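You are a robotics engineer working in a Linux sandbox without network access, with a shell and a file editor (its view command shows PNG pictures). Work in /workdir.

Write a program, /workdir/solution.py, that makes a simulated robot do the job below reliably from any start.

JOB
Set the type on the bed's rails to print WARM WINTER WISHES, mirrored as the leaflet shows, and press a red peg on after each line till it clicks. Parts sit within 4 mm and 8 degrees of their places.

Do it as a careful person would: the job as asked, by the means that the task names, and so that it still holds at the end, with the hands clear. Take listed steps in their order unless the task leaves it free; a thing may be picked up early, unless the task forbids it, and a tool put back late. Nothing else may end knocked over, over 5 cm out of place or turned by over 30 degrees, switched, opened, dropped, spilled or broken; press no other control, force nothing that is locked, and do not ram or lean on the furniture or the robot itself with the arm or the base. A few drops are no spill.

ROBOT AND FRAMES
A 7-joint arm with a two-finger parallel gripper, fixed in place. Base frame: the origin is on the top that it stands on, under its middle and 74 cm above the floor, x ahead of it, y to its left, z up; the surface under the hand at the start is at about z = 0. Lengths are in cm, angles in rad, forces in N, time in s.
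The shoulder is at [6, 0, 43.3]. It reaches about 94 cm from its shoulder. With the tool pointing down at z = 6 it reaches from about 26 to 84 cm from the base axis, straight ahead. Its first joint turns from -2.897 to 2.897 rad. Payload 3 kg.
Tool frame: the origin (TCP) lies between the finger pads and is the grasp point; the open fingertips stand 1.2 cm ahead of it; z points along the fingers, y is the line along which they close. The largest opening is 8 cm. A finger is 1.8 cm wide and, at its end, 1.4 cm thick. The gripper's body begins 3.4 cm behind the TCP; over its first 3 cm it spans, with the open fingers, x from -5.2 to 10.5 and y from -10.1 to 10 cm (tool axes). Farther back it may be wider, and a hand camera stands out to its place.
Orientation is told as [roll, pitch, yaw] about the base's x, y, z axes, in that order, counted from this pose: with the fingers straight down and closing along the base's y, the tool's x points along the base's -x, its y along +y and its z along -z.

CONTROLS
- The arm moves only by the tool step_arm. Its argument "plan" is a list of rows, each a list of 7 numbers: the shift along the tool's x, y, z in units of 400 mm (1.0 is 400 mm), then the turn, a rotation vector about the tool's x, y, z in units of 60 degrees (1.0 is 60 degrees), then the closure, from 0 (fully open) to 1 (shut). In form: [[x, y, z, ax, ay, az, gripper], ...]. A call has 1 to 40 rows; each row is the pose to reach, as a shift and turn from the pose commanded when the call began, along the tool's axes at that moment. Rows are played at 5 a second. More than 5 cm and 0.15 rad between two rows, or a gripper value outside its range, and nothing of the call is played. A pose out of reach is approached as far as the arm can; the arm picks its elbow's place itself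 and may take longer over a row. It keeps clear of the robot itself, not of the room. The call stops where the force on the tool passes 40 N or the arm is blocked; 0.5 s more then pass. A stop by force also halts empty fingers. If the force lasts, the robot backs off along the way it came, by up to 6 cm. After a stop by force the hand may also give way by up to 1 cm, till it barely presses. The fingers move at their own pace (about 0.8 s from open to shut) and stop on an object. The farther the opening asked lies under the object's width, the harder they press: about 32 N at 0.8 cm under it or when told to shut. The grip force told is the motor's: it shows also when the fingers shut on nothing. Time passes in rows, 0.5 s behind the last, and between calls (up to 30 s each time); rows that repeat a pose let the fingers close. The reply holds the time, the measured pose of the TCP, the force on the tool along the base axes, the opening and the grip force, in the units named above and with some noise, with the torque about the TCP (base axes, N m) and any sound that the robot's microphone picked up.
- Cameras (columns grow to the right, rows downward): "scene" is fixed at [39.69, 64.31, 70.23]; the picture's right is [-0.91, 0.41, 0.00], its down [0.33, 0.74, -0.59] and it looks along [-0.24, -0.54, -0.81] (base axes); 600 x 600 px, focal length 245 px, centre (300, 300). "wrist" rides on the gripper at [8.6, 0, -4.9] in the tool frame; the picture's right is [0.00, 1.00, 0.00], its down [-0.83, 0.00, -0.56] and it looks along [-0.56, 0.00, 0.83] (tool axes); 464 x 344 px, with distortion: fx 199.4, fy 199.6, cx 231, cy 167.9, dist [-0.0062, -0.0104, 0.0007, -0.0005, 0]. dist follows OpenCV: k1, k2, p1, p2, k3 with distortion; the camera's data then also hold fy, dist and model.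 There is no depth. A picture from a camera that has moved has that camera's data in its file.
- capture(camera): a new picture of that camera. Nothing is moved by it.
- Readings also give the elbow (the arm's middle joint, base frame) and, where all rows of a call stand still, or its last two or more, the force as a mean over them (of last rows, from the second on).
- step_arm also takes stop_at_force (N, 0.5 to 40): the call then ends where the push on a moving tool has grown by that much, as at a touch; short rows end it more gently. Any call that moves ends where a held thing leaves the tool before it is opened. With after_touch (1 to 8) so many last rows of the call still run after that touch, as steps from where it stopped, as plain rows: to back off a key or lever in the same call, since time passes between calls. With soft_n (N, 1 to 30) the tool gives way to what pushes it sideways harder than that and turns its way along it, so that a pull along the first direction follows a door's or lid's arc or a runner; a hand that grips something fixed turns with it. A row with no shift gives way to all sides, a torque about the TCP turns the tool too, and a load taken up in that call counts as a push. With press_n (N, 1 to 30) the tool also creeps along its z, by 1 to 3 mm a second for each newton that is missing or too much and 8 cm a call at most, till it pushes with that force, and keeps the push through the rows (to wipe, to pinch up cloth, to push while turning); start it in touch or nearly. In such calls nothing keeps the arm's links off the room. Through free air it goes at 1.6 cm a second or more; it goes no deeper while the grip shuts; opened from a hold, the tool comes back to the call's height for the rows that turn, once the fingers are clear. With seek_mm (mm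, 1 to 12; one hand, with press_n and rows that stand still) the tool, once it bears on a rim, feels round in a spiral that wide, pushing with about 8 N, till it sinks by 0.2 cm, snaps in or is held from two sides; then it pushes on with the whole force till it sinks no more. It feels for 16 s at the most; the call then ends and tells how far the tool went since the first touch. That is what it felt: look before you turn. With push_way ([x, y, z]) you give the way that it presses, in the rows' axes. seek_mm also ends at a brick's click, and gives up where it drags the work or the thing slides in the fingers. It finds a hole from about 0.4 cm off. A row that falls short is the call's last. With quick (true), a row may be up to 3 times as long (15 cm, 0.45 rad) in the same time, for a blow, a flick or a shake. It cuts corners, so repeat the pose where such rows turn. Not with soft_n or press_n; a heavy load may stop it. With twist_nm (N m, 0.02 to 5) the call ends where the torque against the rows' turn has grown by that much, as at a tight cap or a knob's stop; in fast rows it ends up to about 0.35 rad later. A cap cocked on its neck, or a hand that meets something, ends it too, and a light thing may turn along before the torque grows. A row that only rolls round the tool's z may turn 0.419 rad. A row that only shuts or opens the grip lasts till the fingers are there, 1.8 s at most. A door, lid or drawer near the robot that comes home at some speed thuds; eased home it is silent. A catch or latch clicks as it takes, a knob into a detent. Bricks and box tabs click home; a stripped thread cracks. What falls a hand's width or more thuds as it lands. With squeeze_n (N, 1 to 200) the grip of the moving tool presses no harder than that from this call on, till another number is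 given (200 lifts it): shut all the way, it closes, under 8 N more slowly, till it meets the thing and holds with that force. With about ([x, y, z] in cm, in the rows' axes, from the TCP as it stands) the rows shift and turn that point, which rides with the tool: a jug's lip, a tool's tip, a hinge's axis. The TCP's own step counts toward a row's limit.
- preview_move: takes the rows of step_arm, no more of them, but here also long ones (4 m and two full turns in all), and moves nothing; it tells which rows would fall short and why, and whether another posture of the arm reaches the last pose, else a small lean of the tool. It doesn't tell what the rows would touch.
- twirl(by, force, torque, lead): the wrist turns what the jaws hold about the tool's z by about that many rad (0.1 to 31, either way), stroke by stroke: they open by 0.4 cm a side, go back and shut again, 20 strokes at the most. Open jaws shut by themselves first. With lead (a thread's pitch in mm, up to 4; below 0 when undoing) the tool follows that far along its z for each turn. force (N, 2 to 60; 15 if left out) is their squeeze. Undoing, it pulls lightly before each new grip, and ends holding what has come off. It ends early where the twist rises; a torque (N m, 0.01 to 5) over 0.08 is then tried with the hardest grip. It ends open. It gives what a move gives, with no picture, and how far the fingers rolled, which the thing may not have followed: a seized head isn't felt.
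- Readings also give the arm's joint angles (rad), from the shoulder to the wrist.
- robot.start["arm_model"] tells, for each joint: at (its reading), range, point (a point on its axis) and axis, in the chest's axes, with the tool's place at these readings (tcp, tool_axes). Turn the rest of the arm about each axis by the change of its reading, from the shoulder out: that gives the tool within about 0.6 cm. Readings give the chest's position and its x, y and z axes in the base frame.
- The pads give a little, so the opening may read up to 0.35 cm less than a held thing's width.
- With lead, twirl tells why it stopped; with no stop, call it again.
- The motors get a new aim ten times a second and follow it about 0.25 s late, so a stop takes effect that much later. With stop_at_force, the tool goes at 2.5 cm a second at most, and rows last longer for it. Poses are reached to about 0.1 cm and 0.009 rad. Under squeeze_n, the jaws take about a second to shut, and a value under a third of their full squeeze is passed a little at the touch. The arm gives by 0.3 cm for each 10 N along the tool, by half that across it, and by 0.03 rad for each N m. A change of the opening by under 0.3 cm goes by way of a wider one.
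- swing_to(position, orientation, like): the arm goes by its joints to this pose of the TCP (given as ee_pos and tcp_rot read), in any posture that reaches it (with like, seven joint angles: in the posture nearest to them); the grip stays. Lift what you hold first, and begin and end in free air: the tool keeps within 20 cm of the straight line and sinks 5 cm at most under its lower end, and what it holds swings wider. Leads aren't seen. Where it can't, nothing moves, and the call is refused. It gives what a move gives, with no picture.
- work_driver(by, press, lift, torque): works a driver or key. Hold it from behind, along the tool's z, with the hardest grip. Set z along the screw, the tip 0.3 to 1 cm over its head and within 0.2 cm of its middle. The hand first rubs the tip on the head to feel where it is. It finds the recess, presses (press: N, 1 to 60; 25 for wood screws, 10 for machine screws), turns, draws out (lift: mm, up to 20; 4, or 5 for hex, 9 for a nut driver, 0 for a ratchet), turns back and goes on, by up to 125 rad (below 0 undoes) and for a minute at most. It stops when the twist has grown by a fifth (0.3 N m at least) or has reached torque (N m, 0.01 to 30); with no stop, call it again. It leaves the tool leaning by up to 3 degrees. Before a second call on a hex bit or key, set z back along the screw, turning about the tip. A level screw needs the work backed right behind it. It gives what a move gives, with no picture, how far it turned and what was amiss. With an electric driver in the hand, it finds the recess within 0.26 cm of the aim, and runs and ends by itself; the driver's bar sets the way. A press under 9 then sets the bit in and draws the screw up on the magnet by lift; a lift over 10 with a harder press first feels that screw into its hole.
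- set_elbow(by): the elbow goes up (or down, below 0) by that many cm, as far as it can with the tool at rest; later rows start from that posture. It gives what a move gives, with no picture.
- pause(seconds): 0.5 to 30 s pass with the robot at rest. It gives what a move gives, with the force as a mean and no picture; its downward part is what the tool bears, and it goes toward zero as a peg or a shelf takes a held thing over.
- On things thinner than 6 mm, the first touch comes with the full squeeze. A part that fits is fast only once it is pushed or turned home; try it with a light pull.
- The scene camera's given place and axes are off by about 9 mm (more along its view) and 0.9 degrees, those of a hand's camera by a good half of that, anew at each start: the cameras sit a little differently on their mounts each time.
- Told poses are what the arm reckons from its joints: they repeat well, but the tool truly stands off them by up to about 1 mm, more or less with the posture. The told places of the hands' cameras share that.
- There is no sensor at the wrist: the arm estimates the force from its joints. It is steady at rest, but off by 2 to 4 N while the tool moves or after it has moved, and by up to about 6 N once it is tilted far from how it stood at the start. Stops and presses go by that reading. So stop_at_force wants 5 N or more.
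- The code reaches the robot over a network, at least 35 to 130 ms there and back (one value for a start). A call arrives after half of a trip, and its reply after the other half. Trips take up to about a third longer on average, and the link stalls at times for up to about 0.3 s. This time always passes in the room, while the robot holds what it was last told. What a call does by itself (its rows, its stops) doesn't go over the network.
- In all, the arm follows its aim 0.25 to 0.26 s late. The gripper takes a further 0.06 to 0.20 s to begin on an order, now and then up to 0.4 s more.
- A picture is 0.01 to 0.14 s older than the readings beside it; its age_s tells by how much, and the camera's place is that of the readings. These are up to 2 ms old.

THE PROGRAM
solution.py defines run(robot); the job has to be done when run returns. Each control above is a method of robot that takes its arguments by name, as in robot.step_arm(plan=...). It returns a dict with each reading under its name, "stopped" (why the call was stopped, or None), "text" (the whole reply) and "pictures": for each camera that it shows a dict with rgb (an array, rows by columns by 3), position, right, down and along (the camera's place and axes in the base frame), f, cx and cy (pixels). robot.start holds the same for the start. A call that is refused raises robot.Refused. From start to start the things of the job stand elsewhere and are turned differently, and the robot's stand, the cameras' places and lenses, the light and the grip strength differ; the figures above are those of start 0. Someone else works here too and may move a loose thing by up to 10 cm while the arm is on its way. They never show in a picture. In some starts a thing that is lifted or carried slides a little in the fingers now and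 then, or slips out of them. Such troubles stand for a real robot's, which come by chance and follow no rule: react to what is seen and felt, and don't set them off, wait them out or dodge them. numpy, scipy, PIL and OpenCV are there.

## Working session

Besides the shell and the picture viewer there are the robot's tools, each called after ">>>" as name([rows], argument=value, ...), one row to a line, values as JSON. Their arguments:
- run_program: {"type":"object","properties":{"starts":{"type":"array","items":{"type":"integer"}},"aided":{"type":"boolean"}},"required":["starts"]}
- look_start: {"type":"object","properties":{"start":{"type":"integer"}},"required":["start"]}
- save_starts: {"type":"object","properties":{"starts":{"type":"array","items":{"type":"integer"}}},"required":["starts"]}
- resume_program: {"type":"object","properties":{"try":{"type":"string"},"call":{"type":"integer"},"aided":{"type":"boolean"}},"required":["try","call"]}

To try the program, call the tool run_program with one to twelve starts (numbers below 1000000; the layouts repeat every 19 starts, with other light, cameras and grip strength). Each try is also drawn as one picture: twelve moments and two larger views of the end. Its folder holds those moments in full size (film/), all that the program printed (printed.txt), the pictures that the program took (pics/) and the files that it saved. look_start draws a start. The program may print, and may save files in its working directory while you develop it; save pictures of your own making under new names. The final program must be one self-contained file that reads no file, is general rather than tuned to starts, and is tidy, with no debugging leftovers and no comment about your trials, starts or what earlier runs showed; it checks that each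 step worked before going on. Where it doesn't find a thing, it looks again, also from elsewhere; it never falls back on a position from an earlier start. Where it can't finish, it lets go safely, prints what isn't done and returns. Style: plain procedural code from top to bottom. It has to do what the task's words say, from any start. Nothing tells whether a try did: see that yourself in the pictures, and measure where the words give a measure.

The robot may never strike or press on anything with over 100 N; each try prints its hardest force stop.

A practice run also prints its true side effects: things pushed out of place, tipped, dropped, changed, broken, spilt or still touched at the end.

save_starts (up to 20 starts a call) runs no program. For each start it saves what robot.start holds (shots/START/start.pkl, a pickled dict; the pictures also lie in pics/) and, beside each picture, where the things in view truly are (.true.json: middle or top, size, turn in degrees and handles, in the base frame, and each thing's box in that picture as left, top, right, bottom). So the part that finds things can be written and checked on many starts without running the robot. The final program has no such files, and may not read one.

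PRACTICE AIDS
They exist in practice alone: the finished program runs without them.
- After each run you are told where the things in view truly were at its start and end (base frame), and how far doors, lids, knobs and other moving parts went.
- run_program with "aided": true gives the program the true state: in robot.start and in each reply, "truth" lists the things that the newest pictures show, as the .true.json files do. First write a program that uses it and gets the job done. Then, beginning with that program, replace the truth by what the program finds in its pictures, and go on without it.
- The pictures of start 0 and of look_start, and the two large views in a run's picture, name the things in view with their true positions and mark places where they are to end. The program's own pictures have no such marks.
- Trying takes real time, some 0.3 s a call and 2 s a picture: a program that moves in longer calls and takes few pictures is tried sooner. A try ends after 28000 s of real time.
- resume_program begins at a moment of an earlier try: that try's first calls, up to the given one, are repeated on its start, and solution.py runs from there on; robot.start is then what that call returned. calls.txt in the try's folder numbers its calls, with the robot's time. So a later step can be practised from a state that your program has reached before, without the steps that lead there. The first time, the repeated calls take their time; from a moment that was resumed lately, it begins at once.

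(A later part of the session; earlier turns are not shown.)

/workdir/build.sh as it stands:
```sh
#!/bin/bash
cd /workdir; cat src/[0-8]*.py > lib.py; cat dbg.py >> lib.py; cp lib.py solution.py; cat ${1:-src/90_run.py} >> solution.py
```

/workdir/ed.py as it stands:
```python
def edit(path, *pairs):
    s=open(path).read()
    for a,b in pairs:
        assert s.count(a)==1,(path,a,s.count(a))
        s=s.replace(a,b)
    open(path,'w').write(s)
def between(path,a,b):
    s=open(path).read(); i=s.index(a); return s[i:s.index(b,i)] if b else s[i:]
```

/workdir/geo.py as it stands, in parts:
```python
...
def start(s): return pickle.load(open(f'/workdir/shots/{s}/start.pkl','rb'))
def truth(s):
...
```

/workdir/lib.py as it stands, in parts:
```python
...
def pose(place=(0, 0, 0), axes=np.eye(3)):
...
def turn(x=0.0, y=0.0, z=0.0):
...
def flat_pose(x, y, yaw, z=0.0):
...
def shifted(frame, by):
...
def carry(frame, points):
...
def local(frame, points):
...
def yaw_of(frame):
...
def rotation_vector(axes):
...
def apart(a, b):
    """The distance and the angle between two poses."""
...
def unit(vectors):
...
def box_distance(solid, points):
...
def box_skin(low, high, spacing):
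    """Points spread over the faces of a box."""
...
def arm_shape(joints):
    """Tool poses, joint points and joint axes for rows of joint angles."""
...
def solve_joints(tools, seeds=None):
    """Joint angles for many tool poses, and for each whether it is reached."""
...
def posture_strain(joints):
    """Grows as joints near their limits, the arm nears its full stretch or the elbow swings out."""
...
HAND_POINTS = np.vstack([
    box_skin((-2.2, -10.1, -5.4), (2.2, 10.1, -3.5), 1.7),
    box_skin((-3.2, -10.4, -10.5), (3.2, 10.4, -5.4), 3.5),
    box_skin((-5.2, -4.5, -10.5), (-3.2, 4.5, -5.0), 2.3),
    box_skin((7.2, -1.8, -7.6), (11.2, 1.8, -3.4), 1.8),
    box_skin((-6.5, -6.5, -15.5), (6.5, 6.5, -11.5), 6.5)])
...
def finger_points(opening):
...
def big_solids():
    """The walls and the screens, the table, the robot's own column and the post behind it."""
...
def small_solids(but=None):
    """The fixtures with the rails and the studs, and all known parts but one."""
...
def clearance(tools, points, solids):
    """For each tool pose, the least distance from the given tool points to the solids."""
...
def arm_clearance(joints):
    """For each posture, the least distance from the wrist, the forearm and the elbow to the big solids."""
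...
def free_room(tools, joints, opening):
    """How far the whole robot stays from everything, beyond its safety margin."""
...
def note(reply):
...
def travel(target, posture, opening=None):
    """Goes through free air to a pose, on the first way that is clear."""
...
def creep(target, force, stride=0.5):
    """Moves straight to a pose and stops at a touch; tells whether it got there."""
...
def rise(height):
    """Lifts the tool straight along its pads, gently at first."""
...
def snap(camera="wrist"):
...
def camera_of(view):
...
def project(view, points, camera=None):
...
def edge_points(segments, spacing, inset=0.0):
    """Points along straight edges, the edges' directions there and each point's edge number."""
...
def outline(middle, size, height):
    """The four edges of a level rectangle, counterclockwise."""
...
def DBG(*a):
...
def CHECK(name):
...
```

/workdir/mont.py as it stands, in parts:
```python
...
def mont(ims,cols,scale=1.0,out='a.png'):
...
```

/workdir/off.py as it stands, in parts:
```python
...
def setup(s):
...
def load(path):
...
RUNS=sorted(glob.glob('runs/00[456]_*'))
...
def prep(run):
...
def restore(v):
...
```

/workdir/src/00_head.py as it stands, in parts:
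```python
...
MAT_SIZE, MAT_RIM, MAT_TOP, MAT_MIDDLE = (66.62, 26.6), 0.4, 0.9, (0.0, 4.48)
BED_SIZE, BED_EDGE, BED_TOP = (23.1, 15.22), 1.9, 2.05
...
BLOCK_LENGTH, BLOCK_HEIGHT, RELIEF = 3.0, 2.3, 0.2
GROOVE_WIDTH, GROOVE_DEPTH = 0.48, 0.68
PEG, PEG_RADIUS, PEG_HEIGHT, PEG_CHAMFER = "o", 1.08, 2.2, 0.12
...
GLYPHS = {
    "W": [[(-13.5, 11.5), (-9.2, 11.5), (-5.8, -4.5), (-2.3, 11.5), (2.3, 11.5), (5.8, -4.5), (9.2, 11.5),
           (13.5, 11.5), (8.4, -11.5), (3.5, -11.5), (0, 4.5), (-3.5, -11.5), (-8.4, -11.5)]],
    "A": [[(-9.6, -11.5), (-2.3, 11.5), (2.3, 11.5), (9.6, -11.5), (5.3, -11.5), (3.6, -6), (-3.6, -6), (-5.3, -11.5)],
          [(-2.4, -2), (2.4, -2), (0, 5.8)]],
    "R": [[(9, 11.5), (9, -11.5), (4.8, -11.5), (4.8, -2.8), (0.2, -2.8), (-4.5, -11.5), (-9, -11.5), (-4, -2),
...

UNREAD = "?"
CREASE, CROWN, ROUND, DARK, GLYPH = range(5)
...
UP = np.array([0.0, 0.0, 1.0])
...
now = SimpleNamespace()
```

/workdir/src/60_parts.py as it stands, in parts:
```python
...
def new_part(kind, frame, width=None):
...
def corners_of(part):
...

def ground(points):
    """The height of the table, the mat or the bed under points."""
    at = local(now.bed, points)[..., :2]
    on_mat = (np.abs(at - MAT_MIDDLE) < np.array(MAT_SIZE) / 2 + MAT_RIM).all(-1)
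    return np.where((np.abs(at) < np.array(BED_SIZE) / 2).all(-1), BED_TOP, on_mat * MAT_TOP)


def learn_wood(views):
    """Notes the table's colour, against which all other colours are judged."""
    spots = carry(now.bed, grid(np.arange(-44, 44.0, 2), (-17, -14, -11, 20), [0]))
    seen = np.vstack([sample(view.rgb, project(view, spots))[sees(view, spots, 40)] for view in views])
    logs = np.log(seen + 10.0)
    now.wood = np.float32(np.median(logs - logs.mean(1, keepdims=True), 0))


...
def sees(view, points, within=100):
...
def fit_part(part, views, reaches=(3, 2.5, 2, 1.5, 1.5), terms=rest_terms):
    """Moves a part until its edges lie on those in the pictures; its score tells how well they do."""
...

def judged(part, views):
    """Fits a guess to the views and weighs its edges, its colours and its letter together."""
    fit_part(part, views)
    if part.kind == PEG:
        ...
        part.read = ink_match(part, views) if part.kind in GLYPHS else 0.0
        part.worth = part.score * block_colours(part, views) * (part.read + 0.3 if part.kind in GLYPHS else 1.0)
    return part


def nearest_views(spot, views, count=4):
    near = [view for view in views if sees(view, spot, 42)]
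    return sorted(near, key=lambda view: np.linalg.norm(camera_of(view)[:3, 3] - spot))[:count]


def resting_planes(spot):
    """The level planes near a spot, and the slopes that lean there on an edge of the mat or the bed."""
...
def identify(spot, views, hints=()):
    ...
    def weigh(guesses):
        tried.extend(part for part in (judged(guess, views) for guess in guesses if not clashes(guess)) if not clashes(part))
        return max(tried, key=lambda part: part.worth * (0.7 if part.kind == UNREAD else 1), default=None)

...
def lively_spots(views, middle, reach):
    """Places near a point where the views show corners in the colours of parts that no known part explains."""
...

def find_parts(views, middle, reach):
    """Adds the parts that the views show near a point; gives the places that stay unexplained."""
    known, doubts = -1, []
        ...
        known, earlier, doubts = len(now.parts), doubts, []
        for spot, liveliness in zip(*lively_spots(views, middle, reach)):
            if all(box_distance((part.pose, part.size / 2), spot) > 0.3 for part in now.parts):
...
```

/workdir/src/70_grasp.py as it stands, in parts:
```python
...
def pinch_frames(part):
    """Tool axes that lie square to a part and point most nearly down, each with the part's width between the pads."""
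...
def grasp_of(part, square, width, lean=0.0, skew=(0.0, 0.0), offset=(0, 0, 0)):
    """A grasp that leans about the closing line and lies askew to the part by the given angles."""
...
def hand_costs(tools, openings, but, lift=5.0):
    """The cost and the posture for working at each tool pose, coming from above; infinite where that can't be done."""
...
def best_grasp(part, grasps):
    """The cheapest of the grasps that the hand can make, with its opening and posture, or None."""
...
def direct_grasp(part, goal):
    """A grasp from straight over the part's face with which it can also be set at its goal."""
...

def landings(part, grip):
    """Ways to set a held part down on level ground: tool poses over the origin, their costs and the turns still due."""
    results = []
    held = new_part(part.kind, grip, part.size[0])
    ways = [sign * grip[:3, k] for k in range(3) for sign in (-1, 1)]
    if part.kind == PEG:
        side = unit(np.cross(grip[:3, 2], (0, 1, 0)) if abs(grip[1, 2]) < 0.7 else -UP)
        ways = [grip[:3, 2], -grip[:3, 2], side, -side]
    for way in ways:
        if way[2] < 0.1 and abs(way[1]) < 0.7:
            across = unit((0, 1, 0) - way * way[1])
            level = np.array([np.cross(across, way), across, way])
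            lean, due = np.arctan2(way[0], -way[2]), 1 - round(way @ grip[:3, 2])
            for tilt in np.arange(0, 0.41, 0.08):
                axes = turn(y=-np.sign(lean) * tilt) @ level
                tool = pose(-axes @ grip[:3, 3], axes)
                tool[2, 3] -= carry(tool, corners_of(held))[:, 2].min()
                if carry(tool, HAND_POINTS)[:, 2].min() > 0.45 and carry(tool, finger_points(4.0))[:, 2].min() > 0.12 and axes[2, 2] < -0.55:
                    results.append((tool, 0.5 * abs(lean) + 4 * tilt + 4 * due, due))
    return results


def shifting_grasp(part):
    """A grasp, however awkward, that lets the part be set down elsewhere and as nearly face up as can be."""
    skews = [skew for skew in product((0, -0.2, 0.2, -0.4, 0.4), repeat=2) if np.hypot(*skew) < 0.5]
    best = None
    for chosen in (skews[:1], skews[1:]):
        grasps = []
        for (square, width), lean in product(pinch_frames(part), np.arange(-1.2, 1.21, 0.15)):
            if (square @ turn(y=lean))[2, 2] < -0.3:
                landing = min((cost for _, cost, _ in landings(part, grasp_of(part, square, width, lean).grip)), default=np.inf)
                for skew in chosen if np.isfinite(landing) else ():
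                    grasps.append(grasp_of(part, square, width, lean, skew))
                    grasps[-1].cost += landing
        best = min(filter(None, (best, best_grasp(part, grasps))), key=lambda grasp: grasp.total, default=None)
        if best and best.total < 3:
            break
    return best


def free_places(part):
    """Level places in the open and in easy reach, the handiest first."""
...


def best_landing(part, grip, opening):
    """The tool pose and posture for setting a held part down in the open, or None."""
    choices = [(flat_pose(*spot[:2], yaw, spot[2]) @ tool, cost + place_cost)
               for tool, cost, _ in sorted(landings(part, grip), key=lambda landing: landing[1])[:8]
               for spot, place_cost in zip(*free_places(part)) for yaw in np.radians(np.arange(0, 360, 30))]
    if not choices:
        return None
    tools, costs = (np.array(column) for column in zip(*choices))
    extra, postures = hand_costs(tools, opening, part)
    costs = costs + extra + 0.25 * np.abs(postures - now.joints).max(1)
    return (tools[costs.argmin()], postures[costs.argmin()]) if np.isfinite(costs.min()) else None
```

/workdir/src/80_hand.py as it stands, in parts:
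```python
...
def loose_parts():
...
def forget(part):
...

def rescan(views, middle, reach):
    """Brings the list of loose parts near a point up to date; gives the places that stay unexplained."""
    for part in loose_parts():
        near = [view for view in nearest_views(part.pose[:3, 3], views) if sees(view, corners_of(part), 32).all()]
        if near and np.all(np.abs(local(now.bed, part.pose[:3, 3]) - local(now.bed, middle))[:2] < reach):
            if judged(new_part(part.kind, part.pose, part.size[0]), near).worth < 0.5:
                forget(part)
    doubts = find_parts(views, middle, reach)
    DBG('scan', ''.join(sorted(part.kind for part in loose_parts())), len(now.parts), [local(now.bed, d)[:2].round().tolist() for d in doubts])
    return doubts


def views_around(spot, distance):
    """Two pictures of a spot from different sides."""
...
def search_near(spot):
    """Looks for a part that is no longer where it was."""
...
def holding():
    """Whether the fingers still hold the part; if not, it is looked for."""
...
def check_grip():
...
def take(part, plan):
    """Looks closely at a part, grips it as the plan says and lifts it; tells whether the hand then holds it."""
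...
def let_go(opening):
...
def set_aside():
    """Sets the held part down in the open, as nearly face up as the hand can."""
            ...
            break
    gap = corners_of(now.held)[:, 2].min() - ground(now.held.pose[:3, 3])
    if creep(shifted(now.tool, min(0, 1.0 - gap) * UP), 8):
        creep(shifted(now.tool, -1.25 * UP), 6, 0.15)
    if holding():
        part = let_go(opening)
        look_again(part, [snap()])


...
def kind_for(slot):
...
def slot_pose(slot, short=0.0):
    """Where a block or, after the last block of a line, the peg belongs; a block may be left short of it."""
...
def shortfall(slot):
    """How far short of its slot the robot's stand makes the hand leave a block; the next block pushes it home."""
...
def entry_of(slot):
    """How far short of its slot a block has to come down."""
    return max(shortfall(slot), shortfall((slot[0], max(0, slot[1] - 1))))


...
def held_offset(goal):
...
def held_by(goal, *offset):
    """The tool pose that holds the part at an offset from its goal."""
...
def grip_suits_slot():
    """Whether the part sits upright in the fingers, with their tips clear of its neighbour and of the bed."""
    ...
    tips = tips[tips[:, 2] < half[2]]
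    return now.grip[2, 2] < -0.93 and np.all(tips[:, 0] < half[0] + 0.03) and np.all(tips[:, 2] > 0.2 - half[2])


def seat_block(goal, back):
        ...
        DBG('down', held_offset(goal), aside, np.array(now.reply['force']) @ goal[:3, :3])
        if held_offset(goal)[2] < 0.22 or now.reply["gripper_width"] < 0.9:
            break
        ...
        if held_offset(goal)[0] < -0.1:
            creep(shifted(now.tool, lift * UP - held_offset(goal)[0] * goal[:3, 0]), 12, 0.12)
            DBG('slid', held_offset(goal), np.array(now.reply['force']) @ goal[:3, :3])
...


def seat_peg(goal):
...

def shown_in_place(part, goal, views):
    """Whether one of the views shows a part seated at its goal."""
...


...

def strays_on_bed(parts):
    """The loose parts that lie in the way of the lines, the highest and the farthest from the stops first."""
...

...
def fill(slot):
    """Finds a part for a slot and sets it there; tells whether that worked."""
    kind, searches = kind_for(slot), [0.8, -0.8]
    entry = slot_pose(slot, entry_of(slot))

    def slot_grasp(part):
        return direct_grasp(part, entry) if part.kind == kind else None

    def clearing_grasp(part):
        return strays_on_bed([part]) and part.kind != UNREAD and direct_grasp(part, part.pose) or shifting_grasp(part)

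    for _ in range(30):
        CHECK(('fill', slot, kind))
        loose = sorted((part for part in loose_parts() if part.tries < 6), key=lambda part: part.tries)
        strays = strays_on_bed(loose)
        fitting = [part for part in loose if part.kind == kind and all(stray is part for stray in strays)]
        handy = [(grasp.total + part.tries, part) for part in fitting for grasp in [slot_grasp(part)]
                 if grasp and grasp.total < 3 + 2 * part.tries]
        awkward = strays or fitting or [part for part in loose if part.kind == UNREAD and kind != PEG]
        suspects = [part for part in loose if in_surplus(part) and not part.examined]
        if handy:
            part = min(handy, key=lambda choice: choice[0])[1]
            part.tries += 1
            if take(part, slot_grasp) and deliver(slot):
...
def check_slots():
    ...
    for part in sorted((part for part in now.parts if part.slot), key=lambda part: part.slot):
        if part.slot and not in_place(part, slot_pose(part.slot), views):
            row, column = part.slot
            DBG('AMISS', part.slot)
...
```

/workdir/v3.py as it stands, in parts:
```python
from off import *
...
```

View /workdir/a.png

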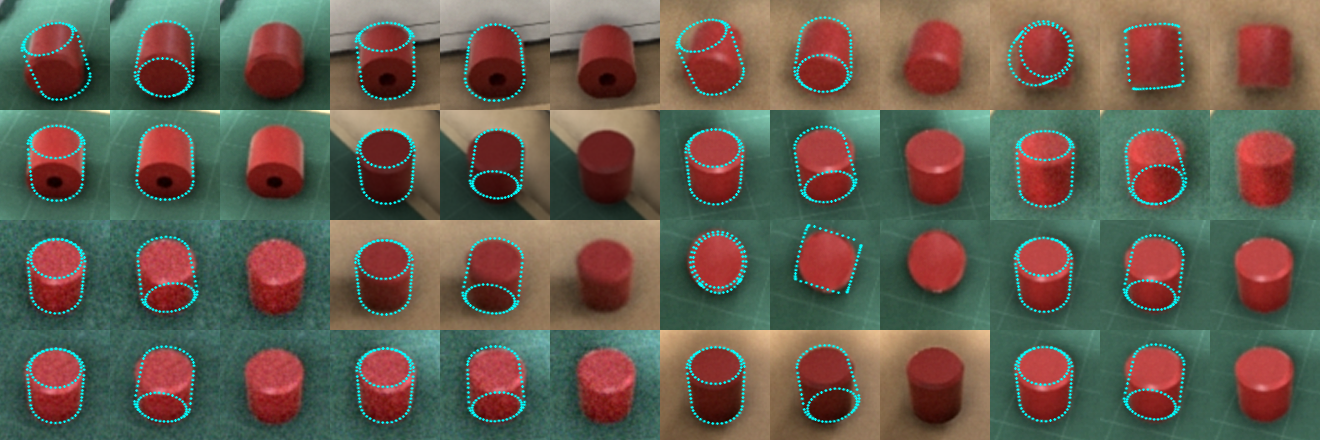

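```bash
cd /workdir && export OMP_NUM_THREADS=1 OPENBLAS_NUM_THREADS=1; python - <<'E'
from ed import *
P='src/60_parts.py'
edit(P,(between(P,'def ground','def learn_wood'),'''def ground(points):
    """The height of the table, the mat, the bed or the set type under points."""
    at = local(now.bed, points)[..., :2]
    on_mat = (np.abs(at - MAT_MIDDLE) < np.array(MAT_SIZE) / 2 + MAT_RIM).all(-1)
    height = np.where((np.abs(at) < np.array(BED_SIZE) / 2).all(-1), BED_TOP, on_mat * MAT_TOP)
    for part in now.parts:
        if part.slot and np.max(points[..., 2]) > TYPE_TOP - 0.5:
            over = (np.abs(local(part.pose, points)[..., :2]) < part.size[:2] / 2).all(-1)
            height = np.where(over & (points[..., 2] > TYPE_TOP - 0.5), TYPE_TOP, height)
    return height


'''),
('''def judged(part, views):
    """Fits a guess to the views and weighs its edges, its colours and its letter together."""
''','''def floats(part):
    """Whether a part would hang in the air."""
    skin = carry(part.pose, box_skin(-part.size / 2, part.size / 2, 0.6))
    return skin[:, 2].min() > 0.5 and all(box_distance(solid, skin).min() > 0.5 for solid in small_solids())


def judged(part, views):
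    """Fits a guess to the views and weighs its edges, its colours and its letter together."""
'''),
('''(part.read + 0.3 if part.kind in GLYPHS else 1.0)
    return part
''','''(part.read + 0.3 if part.kind in GLYPHS else 1.0)
    part.worth *= 0.7 if floats(part) else 1.0
    return part


def belief_in(part):
    """A guess's worth, lessened for the kinds of guess that fit many things."""
    lying_peg = part.kind == PEG and abs(part.pose[2, 2]) < 0.7
    return part.worth * (0.7 if part.kind == UNREAD else 0.87 if lying_peg else 1.0)
'''),
('key=lambda part: part.worth * (0.7 if part.kind == UNREAD else 1), default=None)','key=belief_in, default=None)'),
('''def find_parts(views, middle, reach):
    """Adds the parts that the views show near a point; gives the places that stay unexplained."""''',
'''def find_parts(views, middle, reach, also=()):
    """Adds the parts that the views show near a point or at the spots given; gives the places that stay unexplained."""'''),
('for spot, liveliness in zip(*lively_spots(views, middle, reach)):','for spot, liveliness in [*zip(*lively_spots(views, middle, reach)), *((spot, 1.0) for spot in also)]:'))
edit('src/00_head.py',('GROOVE_WIDTH, GROOVE_DEPTH','TYPE_TOP = BED_TOP + BLOCK_HEIGHT\nGROOVE_WIDTH, GROOVE_DEPTH'))

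P='src/70_grasp.py'
edit(P,(between(P,'def landings','def free_places'),'''def landings(part, grip):
    """Ways to set a held part down over the origin, the cheapest first; it may be left to tip or sink the last bit.

    Each tells the tool's pose, the pose that the part comes to rest in and the quarter turns still due.
    """
    results = []
    corners = corners_of(new_part(part.kind, pose(axes=grip[:3, :3]), part.size[0]))
    ways = [sign * grip[:3, k] for k in range(3) for sign in (-1, 1)]
    if part.kind == PEG:
        side = unit(np.cross(grip[:3, 2], (0, 1, 0)) if abs(grip[1, 2]) < 0.7 else -UP)
        ways = [grip[:3, 2], -grip[:3, 2], side, -side]
    for way in ways:
        if way[2] < 0.3 and abs(way[1]) < 0.7:
            across = unit((0, 1, 0) - way * way[1])
            level = np.array([np.cross(across, way), across, way])
            base, _, height = (corners @ level.T).max(0)
            lean, due = np.arctan2(way[0], -way[2]), 1 - round(way @ grip[:3, 2])
            for tilt in np.arange(0, min(0.57, np.arctan2(base, height) - 0.18, abs(lean) + 0.01), 0.08):
                axes = turn(y=-np.sign(lean) * tilt) @ level
                tool = pose(-axes @ grip[:3, 3] - UP * (corners @ axes[2]).min(), axes)
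                sink = max(0, 0.5 - carry(tool, HAND_POINTS)[:, 2].min(), 0.16 - carry(tool, finger_points(4.0))[:, 2].min())
                if sink < 0.7 and axes[2, 2] < -0.55:
                    results.append(SimpleNamespace(tool=shifted(tool, sink * UP), rest=pose(height * UP, level @ grip[:3, :3]),
                                                   due=due, cost=0.5 * abs(lean) + 2.5 * tilt + 5 * sink + 6 * due))
    return sorted(results, key=lambda landing: landing.cost)


def shifting_grasp(part):
    """A grasp, however awkward, that lets the part be set down elsewhere and as nearly face up as can be."""
    skews = [skew for skew in product((0, -0.2, 0.2, -0.4, 0.4), repeat=2) if np.hypot(*skew) < 0.5]
    best = None
    for chosen in (skews[:1], skews[1:]):
        grasps = []
        for (square, width), lean in product(pinch_frames(part), np.arange(-1.2, 1.21, 0.15)):
            if (square @ turn(y=lean))[2, 2] < -0.3:
                for landing, skew in product(landings(part, grasp_of(part, square, width, lean).grip)[:1], chosen):
                    grasp = grasp_of(part, square, width, lean, skew)
                    grasp.cost, grasp.due = grasp.cost + landing.cost, landing.due
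                    grasps.append(grasp)
        best = min(filter(None, (best, best_grasp(part, grasps))), key=lambda grasp: grasp.total, default=None)
        if best and best.total < 3.5 + 6 * (part.pose[2, 2] < -0.7):
            break
    return best


'''),
(between(P,'def best_landing',None),'''def best_landing(part, grip, opening):
    """The tool pose and posture for setting a held part down where it can be turned further if need be, or None."""
    choices = [(landing, flat_pose(*spot[:2], yaw, spot[2]), place_cost) for spot, place_cost in zip(*free_places(part))
               for landing in landings(part, grip)[:14] for yaw in np.radians(np.arange(0, 360, 30))]
    if not choices:
        return None
    tools = [place @ landing.tool for landing, place, _ in choices]
    costs, postures = hand_costs(tools, opening, part)
    costs += [landing.cost + place_cost for landing, _, place_cost in choices] + 0.25 * np.abs(postures - now.joints).max(1)
    order = [k for k in np.argsort(costs) if np.isfinite(costs[k])]
    tested = []
    for k in order:
        landing, place, _ = choices[k]
        if len(tested) < 6 and all(apart(place, other)[1] > 0.6 for other in tested):
            tested.append(place)
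            further = landing.due and shifting_grasp(new_part(part.kind, place @ landing.rest, part.size[0]))
            if not landing.due or further and further.due < landing.due:
                return tools[k], postures[k]
    return (tools[order[0]], postures[order[0]]) if order else None
'''))

P='src/80_hand.py'
edit(P,(between(P,'def rescan','    DBG(\'scan\''),'''def rescan(views, middle, reach):
    """Brings the list of loose parts near a point up to date; gives the places that stay unexplained."""
    covered = []
    for part in list(now.parts):
        near = [view for view in nearest_views(part.pose[:3, 3], views) if sees(view, corners_of(part), 32).all()]
        if near and np.all(np.abs(local(now.bed, part.pose[:3, 3]) - local(now.bed, middle))[:2] < reach):
            worth = judged(new_part(part.kind, part.pose, part.size[0]), near).worth
            if part.slot and worth < 0.6:
                covered.append(part.pose[:3, 3] + BLOCK_HEIGHT * UP)
            elif worth < 0.5:
                forget(part)
    doubts = find_parts(views, middle, reach, covered)
'''),
(between(P,'    gap = corners_of(now.held)','    if holding():\n        part = let_go'),'''    part_gap, finger_gap, hand_gap = ((points[:, 2] - ground(points)).min() for points in (
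        corners_of(now.held), carry(now.tool, finger_points(opening)), carry(now.tool, HAND_POINTS)))
    lowest = shifted(now.tool, -min(part_gap + 0.25, finger_gap, hand_gap - 0.2) * UP)
    if creep(shifted(lowest, 1.25 * UP), 8):
        creep(lowest, 6, 0.15)
'''),
('''    return max(shortfall(slot), shortfall((slot[0], max(0, slot[1] - 1))))
''','''    before = slot[0], max(0, slot[1] - 1)
    seen = [-local(slot_pose(before), part.pose[:3, 3])[0] for part in now.parts if part.slot == before]
    return max(shortfall(slot), shortfall(before), *seen)
'''),
('''    return now.grip[2, 2] < -0.93 and np.all(tips[:, 0] < half[0] + 0.03) and np.all(tips[:, 2] > 0.2 - half[2])
''','''    gap = 0.17 if now.held.kind == PEG else 0.03
    return now.grip[2, 2] < -0.93 and np.all(tips[:, 0] < half[0] + gap) and np.all(tips[:, 2] > 0.2 - half[2])
'''),
('if held_offset(goal)[2] < 0.22 or','if held_offset(goal)[2] < 0.28 or'),
('''            creep(shifted(now.tool, lift * UP - held_offset(goal)[0] * goal[:3, 0]), 12, 0.12)''',
'''            creep(shifted(now.tool, lift * UP + (0.05 - held_offset(goal)[0]) * goal[:3, 0]), 12, 0.12)'''),
(between(P,'def shown_in_place','def strays_on_bed'),'''def seen_short(part, goal, views):
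    """How far short of its goal the views show a part standing square on the bed; None if they don't show it so."""
    forget(part)
    best, least_worth = None, 0.45
    for short, view in product((0,) if part.kind == PEG else np.arange(0, 3, 0.5), nearest_views(goal[:3, 3], views)):
        seen = judged(fit_part(new_part(part.kind, goal @ pose((-short, 0, 0))), [view], (4, 3)), [view])
        at = local(goal, seen.pose[:3, 3])
        DBG('placed', part.kind, seen.worth, seen.read, at, np.degrees(rotation_vector(goal[:3, :3].T @ seen.pose[:3, :3])), short)
        square = seen.pose[2, 2] > 0.995 and (part.kind == PEG or apart(seen.pose, goal)[1] < 0.1)
        if square and seen.worth > least_worth and np.linalg.norm(np.r_[max(0, at[0]), at[1:]]) < 0.33:
            best, least_worth = max(0, -at[0]), seen.worth
            if seen.worth > 0.65:
                break
    now.parts.append(part)
    return best


def measure_short(part, goal, views):
    """As the views show it, or, where that isn't at its goal, as closer looks do."""
    short = seen_short(part, goal, views)
    if short is None or short > SHORT_ENOUGH:
        again = seen_short(part, goal, views_around(goal[:3, 3], 15))
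        return short if again is None else again
    return short


def close_up(row, short):
    for part in now.parts:
        if part.slot and part.slot[0] == row and part.kind != PEG:
            part.pose = slot_pose(part.slot, short)


def release_in(slot):
    """Lets go of a seated part and looks at it; tells whether it stands in its slot."""
    planned = shortfall(slot)
    part = let_go(now.reply["gripper_width"] + (0.9 if now.held.kind == PEG else 0.42))
    close_up(slot[0], planned)
    short = measure_short(part, slot_pose(slot, planned), [snap()])
    part.examined = False
    if short is not None and short <= SHORT_ENOUGH:
        part.slot, part.pose = slot, slot_pose(slot, planned)
    elif short is not None and part.kind != PEG:
        part.pose = slot_pose(slot, planned + short)
        close_up(slot[0], planned + short)
    return part.slot is not None


def way_round(end):
    """Tool poses and postures that lead to a pose by the bed's corners, so as not to pass over the type that is set."""
    corners = carry(now.bed, [(x, y, end[2, 3]) for x, y in ((-12, 11.5), (12, 11.5), (12, -11.5), (-12, -11.5))])
    tools = [pose(corner, end[:3, :3]) for corner in corners] + [end]
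    postures, reached = solve_joints(tools, solve_joints([end])[0][0])
    free = reached & (free_room(tools, postures, now.opening) > 0) & (posture_strain(postures) < 1.5)
    taken = np.reshape([part.pose[:2, 3] for part in now.parts if part.slot], (-1, 1, 2))

    def risk(way):
        places = [now.tool[:2, 3]] + [tools[k][:2, 3] for k in way]
        points = np.vstack([np.linspace(a, b, int(np.linalg.norm(b - a)) + 1) for a, b in zip(places, places[1:])])
        return 0.08 * len(points) + (np.linalg.norm(points - taken, axis=2) < 4).any(0).sum()

    ways = [way + [4] for way in ([], [0], [2], [1, 0], [2, 3]) if free[way].all()]
    return [(tools[k], postures[k]) for k in min(ways, key=risk)]


def deliver(slot):
    """Carries the held part to its slot and seats it; tells whether it then stands there."""
    goal, back = slot_pose(slot, shortfall(slot)), entry_of(slot) - shortfall(slot) + 0.2
    for attempt in range(3):
        for tool, posture in way_round(held_by(goal, -7, -4, 3.8)):
            travel(tool, posture)
            if not holding():
                return False
        check_grip()
        if not grip_suits_slot():
            DBG('UNSUITED', now.grip)
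            break
        tool = held_by(goal, -back - 0.15, 0, 3.4)
        seated = travel(tool, solve_joints([tool], now.joints)[0][0]) and (
            seat_peg(goal) if now.held.kind == PEG else seat_block(goal, back + 0.2 * attempt))
        if not holding():
            return False
        if seated:
            return release_in(slot)
        rise(3.8 - held_offset(goal)[2])
    if holding():
        set_aside()
    search_near(goal[:3, 3])
    return False


'''),
('''        if part.slot and not in_place(part, slot_pose(part.slot), views):
''','''        short = part.slot and measure_short(part, slot_pose(part.slot), views)
        if part.slot and (short is None or short > 0.33):
'''),
(between(P,'    kind, searches = kind_for(slot)','        awkward = strays or'),'''    kind, searches = kind_for(slot), [0.8, -0.8]

    def slot_grasp(part):
        return direct_grasp(part, slot_pose(slot, entry_of(slot))) if part.kind == kind else None

    def effort(part):
        """The cost of bringing a part straight to the slot; infinite while it or other parts have to be shifted first."""
        grasp = all(stray is part for stray in strays_on_bed(loose_parts())) and slot_grasp(part)
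        return grasp.total + part.tries if grasp and grasp.total < 3 + 2 * part.tries else np.inf

    def clearing_grasp(part):
        if np.isfinite(effort(part)):
            return None
        return strays_on_bed([part]) and part.kind != UNREAD and direct_grasp(part, part.pose) or shifting_grasp(part)

    for _ in range(30):
        CHECK(('fill', slot, kind))
        loose = sorted((part for part in loose_parts() if part.tries < 8), key=lambda part: part.tries)
        strays, fitting = strays_on_bed(loose), [part for part in loose if part.kind == kind]
        efforts = [effort(part) for part in fitting]
'''),
('''        if handy:
            part = min(handy, key=lambda choice: choice[0])[1]
''','''        if np.isfinite(efforts).any():
            part = fitting[np.argmin(efforts)]
'''))
edit('src/00_head.py',('UNREAD = "?"','SHORT_ENOUGH = 0.24\nUNREAD = "?"'))
E
./build.sh; grep -h "] placed" runs/016*/log.txt | python -c "
import sys,re,numpy as np
R=np.array([[float(x) for x in re.findall(r'-?\d+\.\d+',l.split('placed')[1])][:5] for l in sys.stdin if ' o ' not in l and 'False' not in l])
G=R[R[:,0]>0.45]; print(len(R),len(G),np.percentile(G[:,2],[0,1,5,50,95,99,100]),np.percentile(G[:,0],[1,5,25,50]))"; sed -n '/^def fill/,/^def check_slots/p' src/80_hand.py
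```

```text
482 474 [-0.21 -0.14 -0.1   0.03  0.14  0.18  0.21] [0.6265 0.77   0.9    0.96  ]
def fill(slot):
    """Finds a part for a slot and sets it there; tells whether that worked."""
    kind, searches = kind_for(slot), [0.8, -0.8]

    def slot_grasp(part):
        return direct_grasp(part, slot_pose(slot, entry_of(slot))) if part.kind == kind else None

    def effort(part):
        """The cost of bringing a part straight to the slot; infinite while it or other parts have to be shifted first."""
        grasp = all(stray is part for stray in strays_on_bed(loose_parts())) and slot_grasp(part)
        return grasp.total + part.tries if grasp and grasp.total < 3 + 2 * part.tries else np.inf

    def clearing_grasp(part):
        if np.isfinite(effort(part)):
            return None
        return strays_on_bed([part]) and part.kind != UNREAD and direct_grasp(part, part.pose) or shifting_grasp(part)

    for _ in range(30):
        CHECK(('fill', slot, kind))
        loose = sorted((part for part in loose_parts() if part.tries < 8), key=lambda part: part.tries)
        strays, fitting = strays_on_bed(loose), [part for part in loose if part.kind == kind]
        efforts = [effort(part) for part in fitting]
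        awkward = strays or fitting or [part for part in loose if part.kind == UNREAD and kind != PEG]
        suspects = [part for part in loose if in_surplus(part) and not part.examined]
        if np.isfinite(efforts).any():
            part = fitting[np.argmin(efforts)]
            part.tries += 1
            if take(part, slot_grasp) and deliver(slot):
                return True
        elif awkward and not awkward[0].examined and (strays or not awkward[0].read):
            examine(awkward[0])
        elif awkward:
            awkward[0].tries += 1
            if take(awkward[0], clearing_grasp):
                set_aside()
        elif now.doubts:
            doubt = now.doubts.pop(0)
            rescan(views_around(doubt, 15), doubt, (5, 5))
        elif suspects:
            examine(suspects[0])
        elif searches:
            search_table(tour(BED_VIEWS[:3] + TABLE_VIEWS, searches.pop()))
        else:
            break
    return False


def check_slots():
```

```bash
cd /workdir && export OMP_NUM_THREADS=1 OPENBLAS_NUM_THREADS=1; python - <<'E'
from ed import *
P='src/80_hand.py'
edit(P,('''        grasp = all(stray is part for stray in strays_on_bed(loose_parts())) and''','''        grasp = all(stray is part for stray in strays_on_bed(parts_to_try())) and'''),
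('''        loose = sorted((part for part in loose_parts() if part.tries < 8), key=lambda part: part.tries)
''','''        loose = parts_to_try()
'''),
('''def fill(slot):''','''def parts_to_try():
    """The loose parts that haven't been given up on, the least tried first."""
    return sorted((part for part in loose_parts() if part.tries < 8), key=lambda part: part.tries)


def fill(slot):'''),
('''            awkward[0].tries += 1
            if take(awkward[0], clearing_grasp):
                set_aside()
''','''            if take(awkward[0], clearing_grasp):
                set_aside()
            awkward[0].tries += 1
'''),
('''        if square and seen.worth > least_worth and np.linalg.norm(np.r_[max(0, at[0]), at[1:]]) < 0.33:
            best, least_worth = max(0, -at[0]), seen.worth
''','''        along = 0 if part.kind == PEG else min(0, at[0])
        if square and seen.worth > least_worth and np.linalg.norm(at - (along, 0, 0)) < 0.35:
            best, least_worth = -along, seen.worth
'''),
('elif short is not None and part.kind != PEG:','elif short is not None:'))
edit('src/70_grasp.py',('''        if len(tested) < 6 and all(''','''        if len(tested) < 6 and landing.due == choices[order[0]][0].due and all('''))
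E
./build.sh; cat > t29.py <<'E'
from off import *
import time, multiprocessing as mp
cv2.setNumThreads(1)
def chain(p):
    out=[]
    for n in range(5):
        goal=slot_pose((1,2)) if p.kind!='o' else slot_pose((1,6))
        g=direct_grasp(p,goal) if p.kind!='?' else None
        if g and g.total<3+2*n or p.kind=='?' and p.pose[2,2]>0.99: return n,out
        g=shifting_grasp(p)
        if not g: out.append('NONE'); return 9,out
        now.held=p; l=best_landing(p,g.grip,g.opening); now.held=None
        if not l: out.append('NOLAND'); return 9,out
        P=l[0]@g.grip; ax=P[:3,:3]; k=np.abs(ax[2]).argmax(); u=ax[:,k]*np.sign(ax[2,k])
        if p.kind=='o' and abs(ax[2,2])<0.7: u=unit(UP-ax[:,2]*ax[2,2])
        c=np.cross(u,UP); ang=np.arcsin(min(1,np.linalg.norm(c))); p.pose=pose(P[:3,3],turn(*(unit(c)*ang))@ax); gap=corners_of(p)[:,2].min()-ground(p.pose[:3,3]); p.pose[2,3]-=gap
        out.append('%.1f:%d>%d/%d'%(g.total,np.degrees(np.arccos(-g.tool[2,2])),np.degrees(np.arccos(-l[0][2,2])),np.degrees(ang)))
    return 9,out
def one(run):
    s,W=prep(run); now.parts=pickle.load(open(run+'/parts.pkl','rb')); out=[]; t0=time.time(); note(start(s%19))
    for p in now.parts: p.slot=None
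    for p in list(now.parts):
        p0=p.pose.copy(); n,o=chain(p); p.pose=p0
        if n: out.append('%s t%d %s %s'%(p.kind,np.degrees(np.arccos(np.clip(p.pose[2,2],-1,1))),local(now.bed,p.pose[:3,3])[:2].round().astype(int),' '.join(o)))
    return s,out,round(time.time()-t0)
with mp.Pool(2) as P:
    for r in P.imap(one,[r for r in RUNS if int(r.split('start')[1])<19]): print(*r,flush=True)
E
python t29.py
```

```text
0 ['R t0 [ 11 -11] 1.2:25>25/0', 'S t0 [39 -3] 1.1:42>33/9', 'M t0 [  9 -18] 1.2:34>29/4'] 6
15 ['o t18 [-28  18] 1.9:2>17/0', 'o t24 [-29  16] 1.5:11>34/0', 'W t0 [ 39 -10] NONE', 'M t0 [30 -2] 0.7:25>25/0', 'I t0 [-38  14] 4.0:33>34/0'] 17
6 ['o t0 [  3 -20] 1.8:43>42/0', '* t0 [16  1] 0.8:25>25/0', 'S t0 [37  3] 0.8:17>17/0', 'H t0 [21 -3] 1.6:34>34/0', '? t90 [-20  21] 6.4:8>8/0 2.3:42>19/27'] 11
1 ['E t29 [-27  19] 0.6:21>8/0', '? t89 [-36   7] 3.0:17>49/22', 'I t0 [33 -2] 0.8:25>25/0'] 5
10 ['M t0 [18 16] 0.3:0>0/0', 'W t0 [25 -2] 0.9:25>25/0', 'H t0 [31  3] 0.8:34>34/0', 'W t0 [-10  18] 0.3:0>0/0', '? t90 [ 2 20] 6.4:8>8/0 3.1:8>53/27'] 8
11 ['W t18 [36 13] 1.4:1>17/0', 'E t0 [-37   2] 0.9:8>8/0', 'S t0 [29  1] 1.0:25>25/0', 'S t0 [22  2] 0.8:16>17/0', '? t90 [-31 -12] 1.9:17>49/22'] 6
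2 ['M t0 [38 -3] 1.6:25>25/0', 'N t24 [-29  20] 1.1:18>42/0', '? t90 [ 0 21] 7.7:8>8/0 2.6:8>53/27'] 7
3 ['o t89 [21 -4] 4.7:51>15/22', 'E t0 [-37   5] 1.0:8>8/0', 'W t0 [-1 16] 0.2:0>0/0', 'M t0 [25 -1] 1.0:34>34/0', 'T t18 [-36   0] 1.2:3>17/0', 'I t0 [-37  14] 1.8:25>25/0'] 16
4 ['H t0 [23 -1] 0.8:25>25/0', 'E t20 [-25  20] 1.1:17>34/0', 'I t0 [ 13 -14] 0.9:25>25/0'] 5
5 ['S t0 [30  1] 1.5:34>34/0', 'S t0 [ 3 18] 0.2:0>0/0', '? t89 [37  4] 7.7:25>25/0 4.1:17>54/18', '? t89 [-19 -13] 4.2:17>49/22'] 12
7 ['* t24 [35  3] 1.6:26>46/4', 'R t0 [-38  15] 2.8:34>34/0', 'M t26 [11 19] 3.1:2>21/4', 'W t26 [ 3 19] 1.3:5>21/4'] 10
8 ['o t90 [37  7] 3.4:8>49/32', 'R t0 [-32  15] 1.5:34>34/0', 'M t29 [22 19] 1.0:4>16/9', 'N t0 [-38  -7] 1.2:17>17/0', '? t90 [-14  21] 6.6:8>8/0 2.9:8>53/27'] 9
9 ['E t30 [35  6] 1.5:21>46/4', 'M t0 [33  0] 1.2:34>34/0'] 5
13 ['W t0 [38 -3] 2.1:34>34/0', 'R t0 [-32   6] 0.6:8>8/0', 'E t0 [30 -2] 1.5:34>34/0', 'S t0 [21 -1] 1.0:34>34/0', '? t90 [-4 22] 7.2:8>8/0 2.7:17>49/22', '? t90 [16 21] 6.4:8>8/0 2.7:17>49/22'] 12
14 ['E t0 [27  4] 1.0:25>25/0', 'H t0 [22 -3] 1.7:34>34/0', 'S t25 [35  9] 1.3:42>17/0', 'W t0 [  8 -18] 3.1:42>42/0', '? t89 [ 4 21] 6.8:9>8/0 3.3:8>49/32'] 10
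16 ['W t0 [-25   0] 0.2:0>0/0', 'W t24 [-3 19] 1.0:4>21/4', 'I t0 [36 -6] 2.3:51>46/4', '? t89 [-37  -6] 6.3:15>53/27', '? t89 [25 21] 4.9:7>49/32'] 10
17 ['o t90 [-14  21] 2.3:8>49/32', 'S t28 [ 6 19] 1.8:5>25/9', '? t89 [29 21] 2.8:8>53/27'] 5
18 ['R t0 [-37   8] 0.7:8>8/0', 'W t0 [31  0] 1.5:34>34/0', 'M t0 [24 -3] 0.9:25>25/0', 'S t22 [11 20] 0.5:5>17/0', '? t90 [ 2 21] 6.3:8>8/0 3.5:8>53/27', '? t89 [-30  21] 7.5:14>8/0 2.7:8>49/32', 'I t0 [38  4] 3.3:21>17/0'] 13
```

```bash
cd /workdir && export OMP_NUM_THREADS=1 OPENBLAS_NUM_THREADS=1; python sa.py 016_start15; cat > t30.py <<'E'
from off import *
run=[r for r in RUNS if r.endswith('start15')][0]
s,W=prep(run); now.parts=pickle.load(open(run+'/parts.pkl','rb')); note(start(15))
for p in now.parts: p.slot=None
p=min(now.parts,key=lambda p:np.linalg.norm(local(now.bed,p.pose[:3,3])[:2]-(39,-10))); print(p.pose[:3,3],local(now.bed,p.pose[:3,3]),yaw_of(p.pose))
V=load('runs/016_start15')
for v in V[18:]:
    if np.linalg.norm(v.tool[:2,3]-p.pose[:2,3])<7: print(v.number,v.tool[:3,3],v.tool[:3,2],v.state['joints'],local(now.bed,v.state['reply']['elbow']))
for t in truth(15):
    if ' w ' in t['name']: print(t['centre'],local(now.bed,t['centre']))
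for name,patch in (('now',{}),('nowall',{'walls':lambda w=lib.walls:w()[:3]})):
    vars(lib).update(patch); g=shifting_grasp(p); print(name,g and (g.total,g.tool[:3,2],g.posture,local(now.bed,arm_shape(g.posture[None])[1][0,3])))
E
python t30.py
```

```text
016_start15 c82:M0[0.6,25>24/0] c131:W30[0.9,5>21/4] c304:W0[6.0,54>53/0] c334:I0[1.4,43>43/0] 

[  4.905 -14.2     1.14 ] [ 38.508 -10.194   1.14 ] 0.693154270344225
37 [  4.12 -15.61   7.43] [-0.118  0.809 -0.576] [-0.958  0.642 -0.424  2.695  0.318  0.864 -0.59 ] [25.801 -2.013 64.11 ]
75 [  4.13 -16.15   7.15] [-0.114  0.798 -0.592] [-1.038  0.625 -0.374  2.691  0.26   0.834 -0.536] [27.4   -1.601 64.39 ]
91 [  4.48 -16.17   7.05] [-0.124  0.79  -0.601] [-1.011  0.625 -0.379  2.698  0.279  0.82  -0.574] [26.911 -1.821 64.41 ]
92 [  4.18 -15.37   6.31] [-0.131  0.804 -0.58 ] [-1.014  0.665 -0.368  2.688  0.29   0.82  -0.569] [26.4   -1.102 63.41 ]
[72.7, -13.4, 1.6] [-29.286 -11.095   1.6  ]
[5.0, -14.4, 1.2] [38.413 -9.994  1.2  ]
[45.8, -43.7, 1.8] [-2.431 19.245  1.8  ]
now None
nowall None
```

```bash
cd /workdir && export OMP_NUM_THREADS=1 OPENBLAS_NUM_THREADS=1; cat > t30.py <<'E'
from off import *
run=[r for r in RUNS if r.endswith('start15')][0]
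s,W=prep(run); now.parts=pickle.load(open(run+'/parts.pkl','rb')); note(start(15))
for p in now.parts: p.slot=None
p=min(now.parts,key=lambda p:np.linalg.norm(local(now.bed,p.pose[:3,3])[:2]-(39,-10)))
print(corners_of(p)[:,1].max())
R=[]
for (sq,w),lean,sk in product(pinch_frames(p),np.arange(-1.2,1.21,0.075),product((0,-.2,.2,-.4,.4,-.55,.55),repeat=2)):
    if np.hypot(*sk)>0.6: continue
    g=grasp_of(p,sq,w,lean,sk)
    if g.tool[2,2]>-0.4: continue
    B=big_solids()+small_solids(p); body=clearance([g.tool],HAND_POINTS,B)[0]; f=clearance([g.tool],finger_points(g.span+0.42),B)[0]
    if min(body-0.3,f-0.1)>-0.35: 
        c,j=hand_costs([g.tool],g.span+.42,p); j,ok=solve_joints([g.tool])
        R.append((round(min(body-0.3,f-0.1),2),round(lean,2),sk,round(body,2),round(f,2),round(g.cover,2),round(np.degrees(np.arccos(-g.tool[2,2]))),ok[0],arm_clearance(j).round(1)[0],c.round(1)[0],len(landings(p,grasp_of(p,sq,w,lean).grip))))
for r in sorted(R,reverse=True)[:22]: print(*r)
E
python t30.py; python v3.py 3 1.2 x 016_15:37,91,92
```

```text
-12.080193540080044
0.17 0.82 (-0.2, 0.55) 0.65 0.27 0.44 51 True 7.6 0.6 11
-0.0 0.9 (-0.2, 0.4) 0.3 0.11 0.48 55 True 6.7 inf 12
-0.03 0.67 (-0.4, 0.4) 0.27 0.2 0.08 48 True 9.0 inf 9
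-0.04 0.82 (-0.2, 0.4) 0.57 0.06 0.44 51 True 7.7 inf 11
-0.09 0.9 (-0.2, 0.55) 0.21 0.27 0.48 55 True 6.5 inf 12
-0.09 -0.38 (0.4, 0.4) 0.27 0.01 0.08 34 True 4.1 inf 8
-0.13 0.75 (-0.2, 0.55) 0.17 0.27 0.48 47 True 8.5 inf 10
-0.14 0.75 (-0.2, 0.4) 0.16 0.0 0.48 46 True 8.7 inf 10
-0.2 -0.38 (0.55, 0.2) 0.17 -0.1 0.0 39 True -0.0 inf 8
-0.25 -0.3 (0.55, 0.2) 0.37 -0.15 0.0 37 True -0.8 inf 6
-0.27 -0.3 (0.4, 0.4) 0.03 -0.03 0.12 31 True 2.3 inf 6
-0.3 0.9 (0, 0.55) 0.0 0.42 0.72 52 True 6.9 inf 12
-0.3 0.9 (0, 0.4) -0.0 0.03 0.72 52 True 6.9 inf 12
-0.3 0.75 (-0.4, 0.2) 0.01 -0.2 0.12 50 True 8.6 inf 10
-0.33 0.75 (-0.4, 0.4) -0.03 0.26 0.12 52 True 8.2 inf 10
-0.33 -0.23 (0.55, 0.2) -0.03 -0.2 0.0 35 True 7.1 inf 4
-0.34 -0.45 (0.55, 0.2) -0.04 -0.04 0.0 42 True 1.5 inf 10
```

View /workdir/a.png

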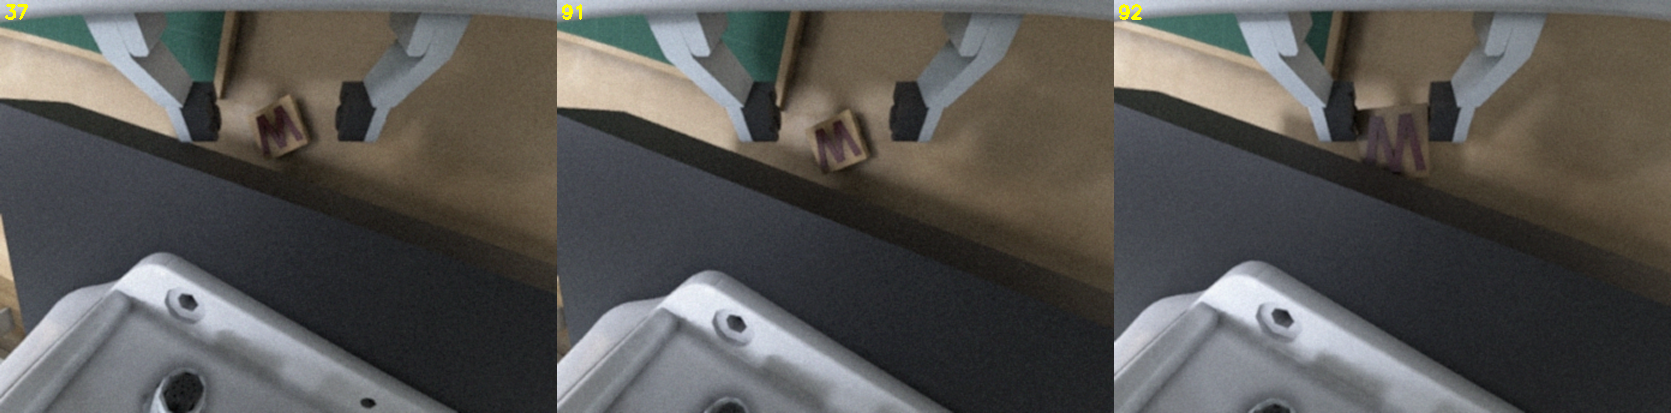

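```bash
cd /workdir && export OMP_NUM_THREADS=1 OPENBLAS_NUM_THREADS=1; cat > t31.py <<'E'
from off import *
V={v.number:v for v in load('runs/016_start15')}; setup(15); ims=[]
cands=[]
for v in V.values():
    if v.number<2: continue
    restore(v); p=np.array([[8,-12.6,8.]])
    if 'bed' in v.state and sees(v,p,45)[0] and local(camera_of(v),p)[0,2]>3: cands.append(v.number)
print(cands)
for k in [37,92]+cands[:4]:
    v=V[k]; restore(V[91]); im=v.rgb[:,:,::-1].copy(); im=np.clip((im/255.)**0.55*255,0,255).astype(np.uint8); im=cv2.resize(im,None,fx=1.3,fy=1.3)
    for z,col in ((10,(255,255,0)),(7,(0,255,0)),(0,(0,0,255))):
        pts=edge_points(outline((-5,4.55),(40,34.3),z),1.5)[0]; pts=pts[local(camera_of(v),pts)[:,2]>2]
        for a in project(v,pts)*1.3: cv2.circle(im,(int(a[0]),int(a[1])),1,col,-1)
    ims.append(im[::-1,::-1].copy())
mont(ims,3,1,'a.png')
E
python t31.py
```

```text
[15, 37, 72, 75, 88, 91, 92]
```

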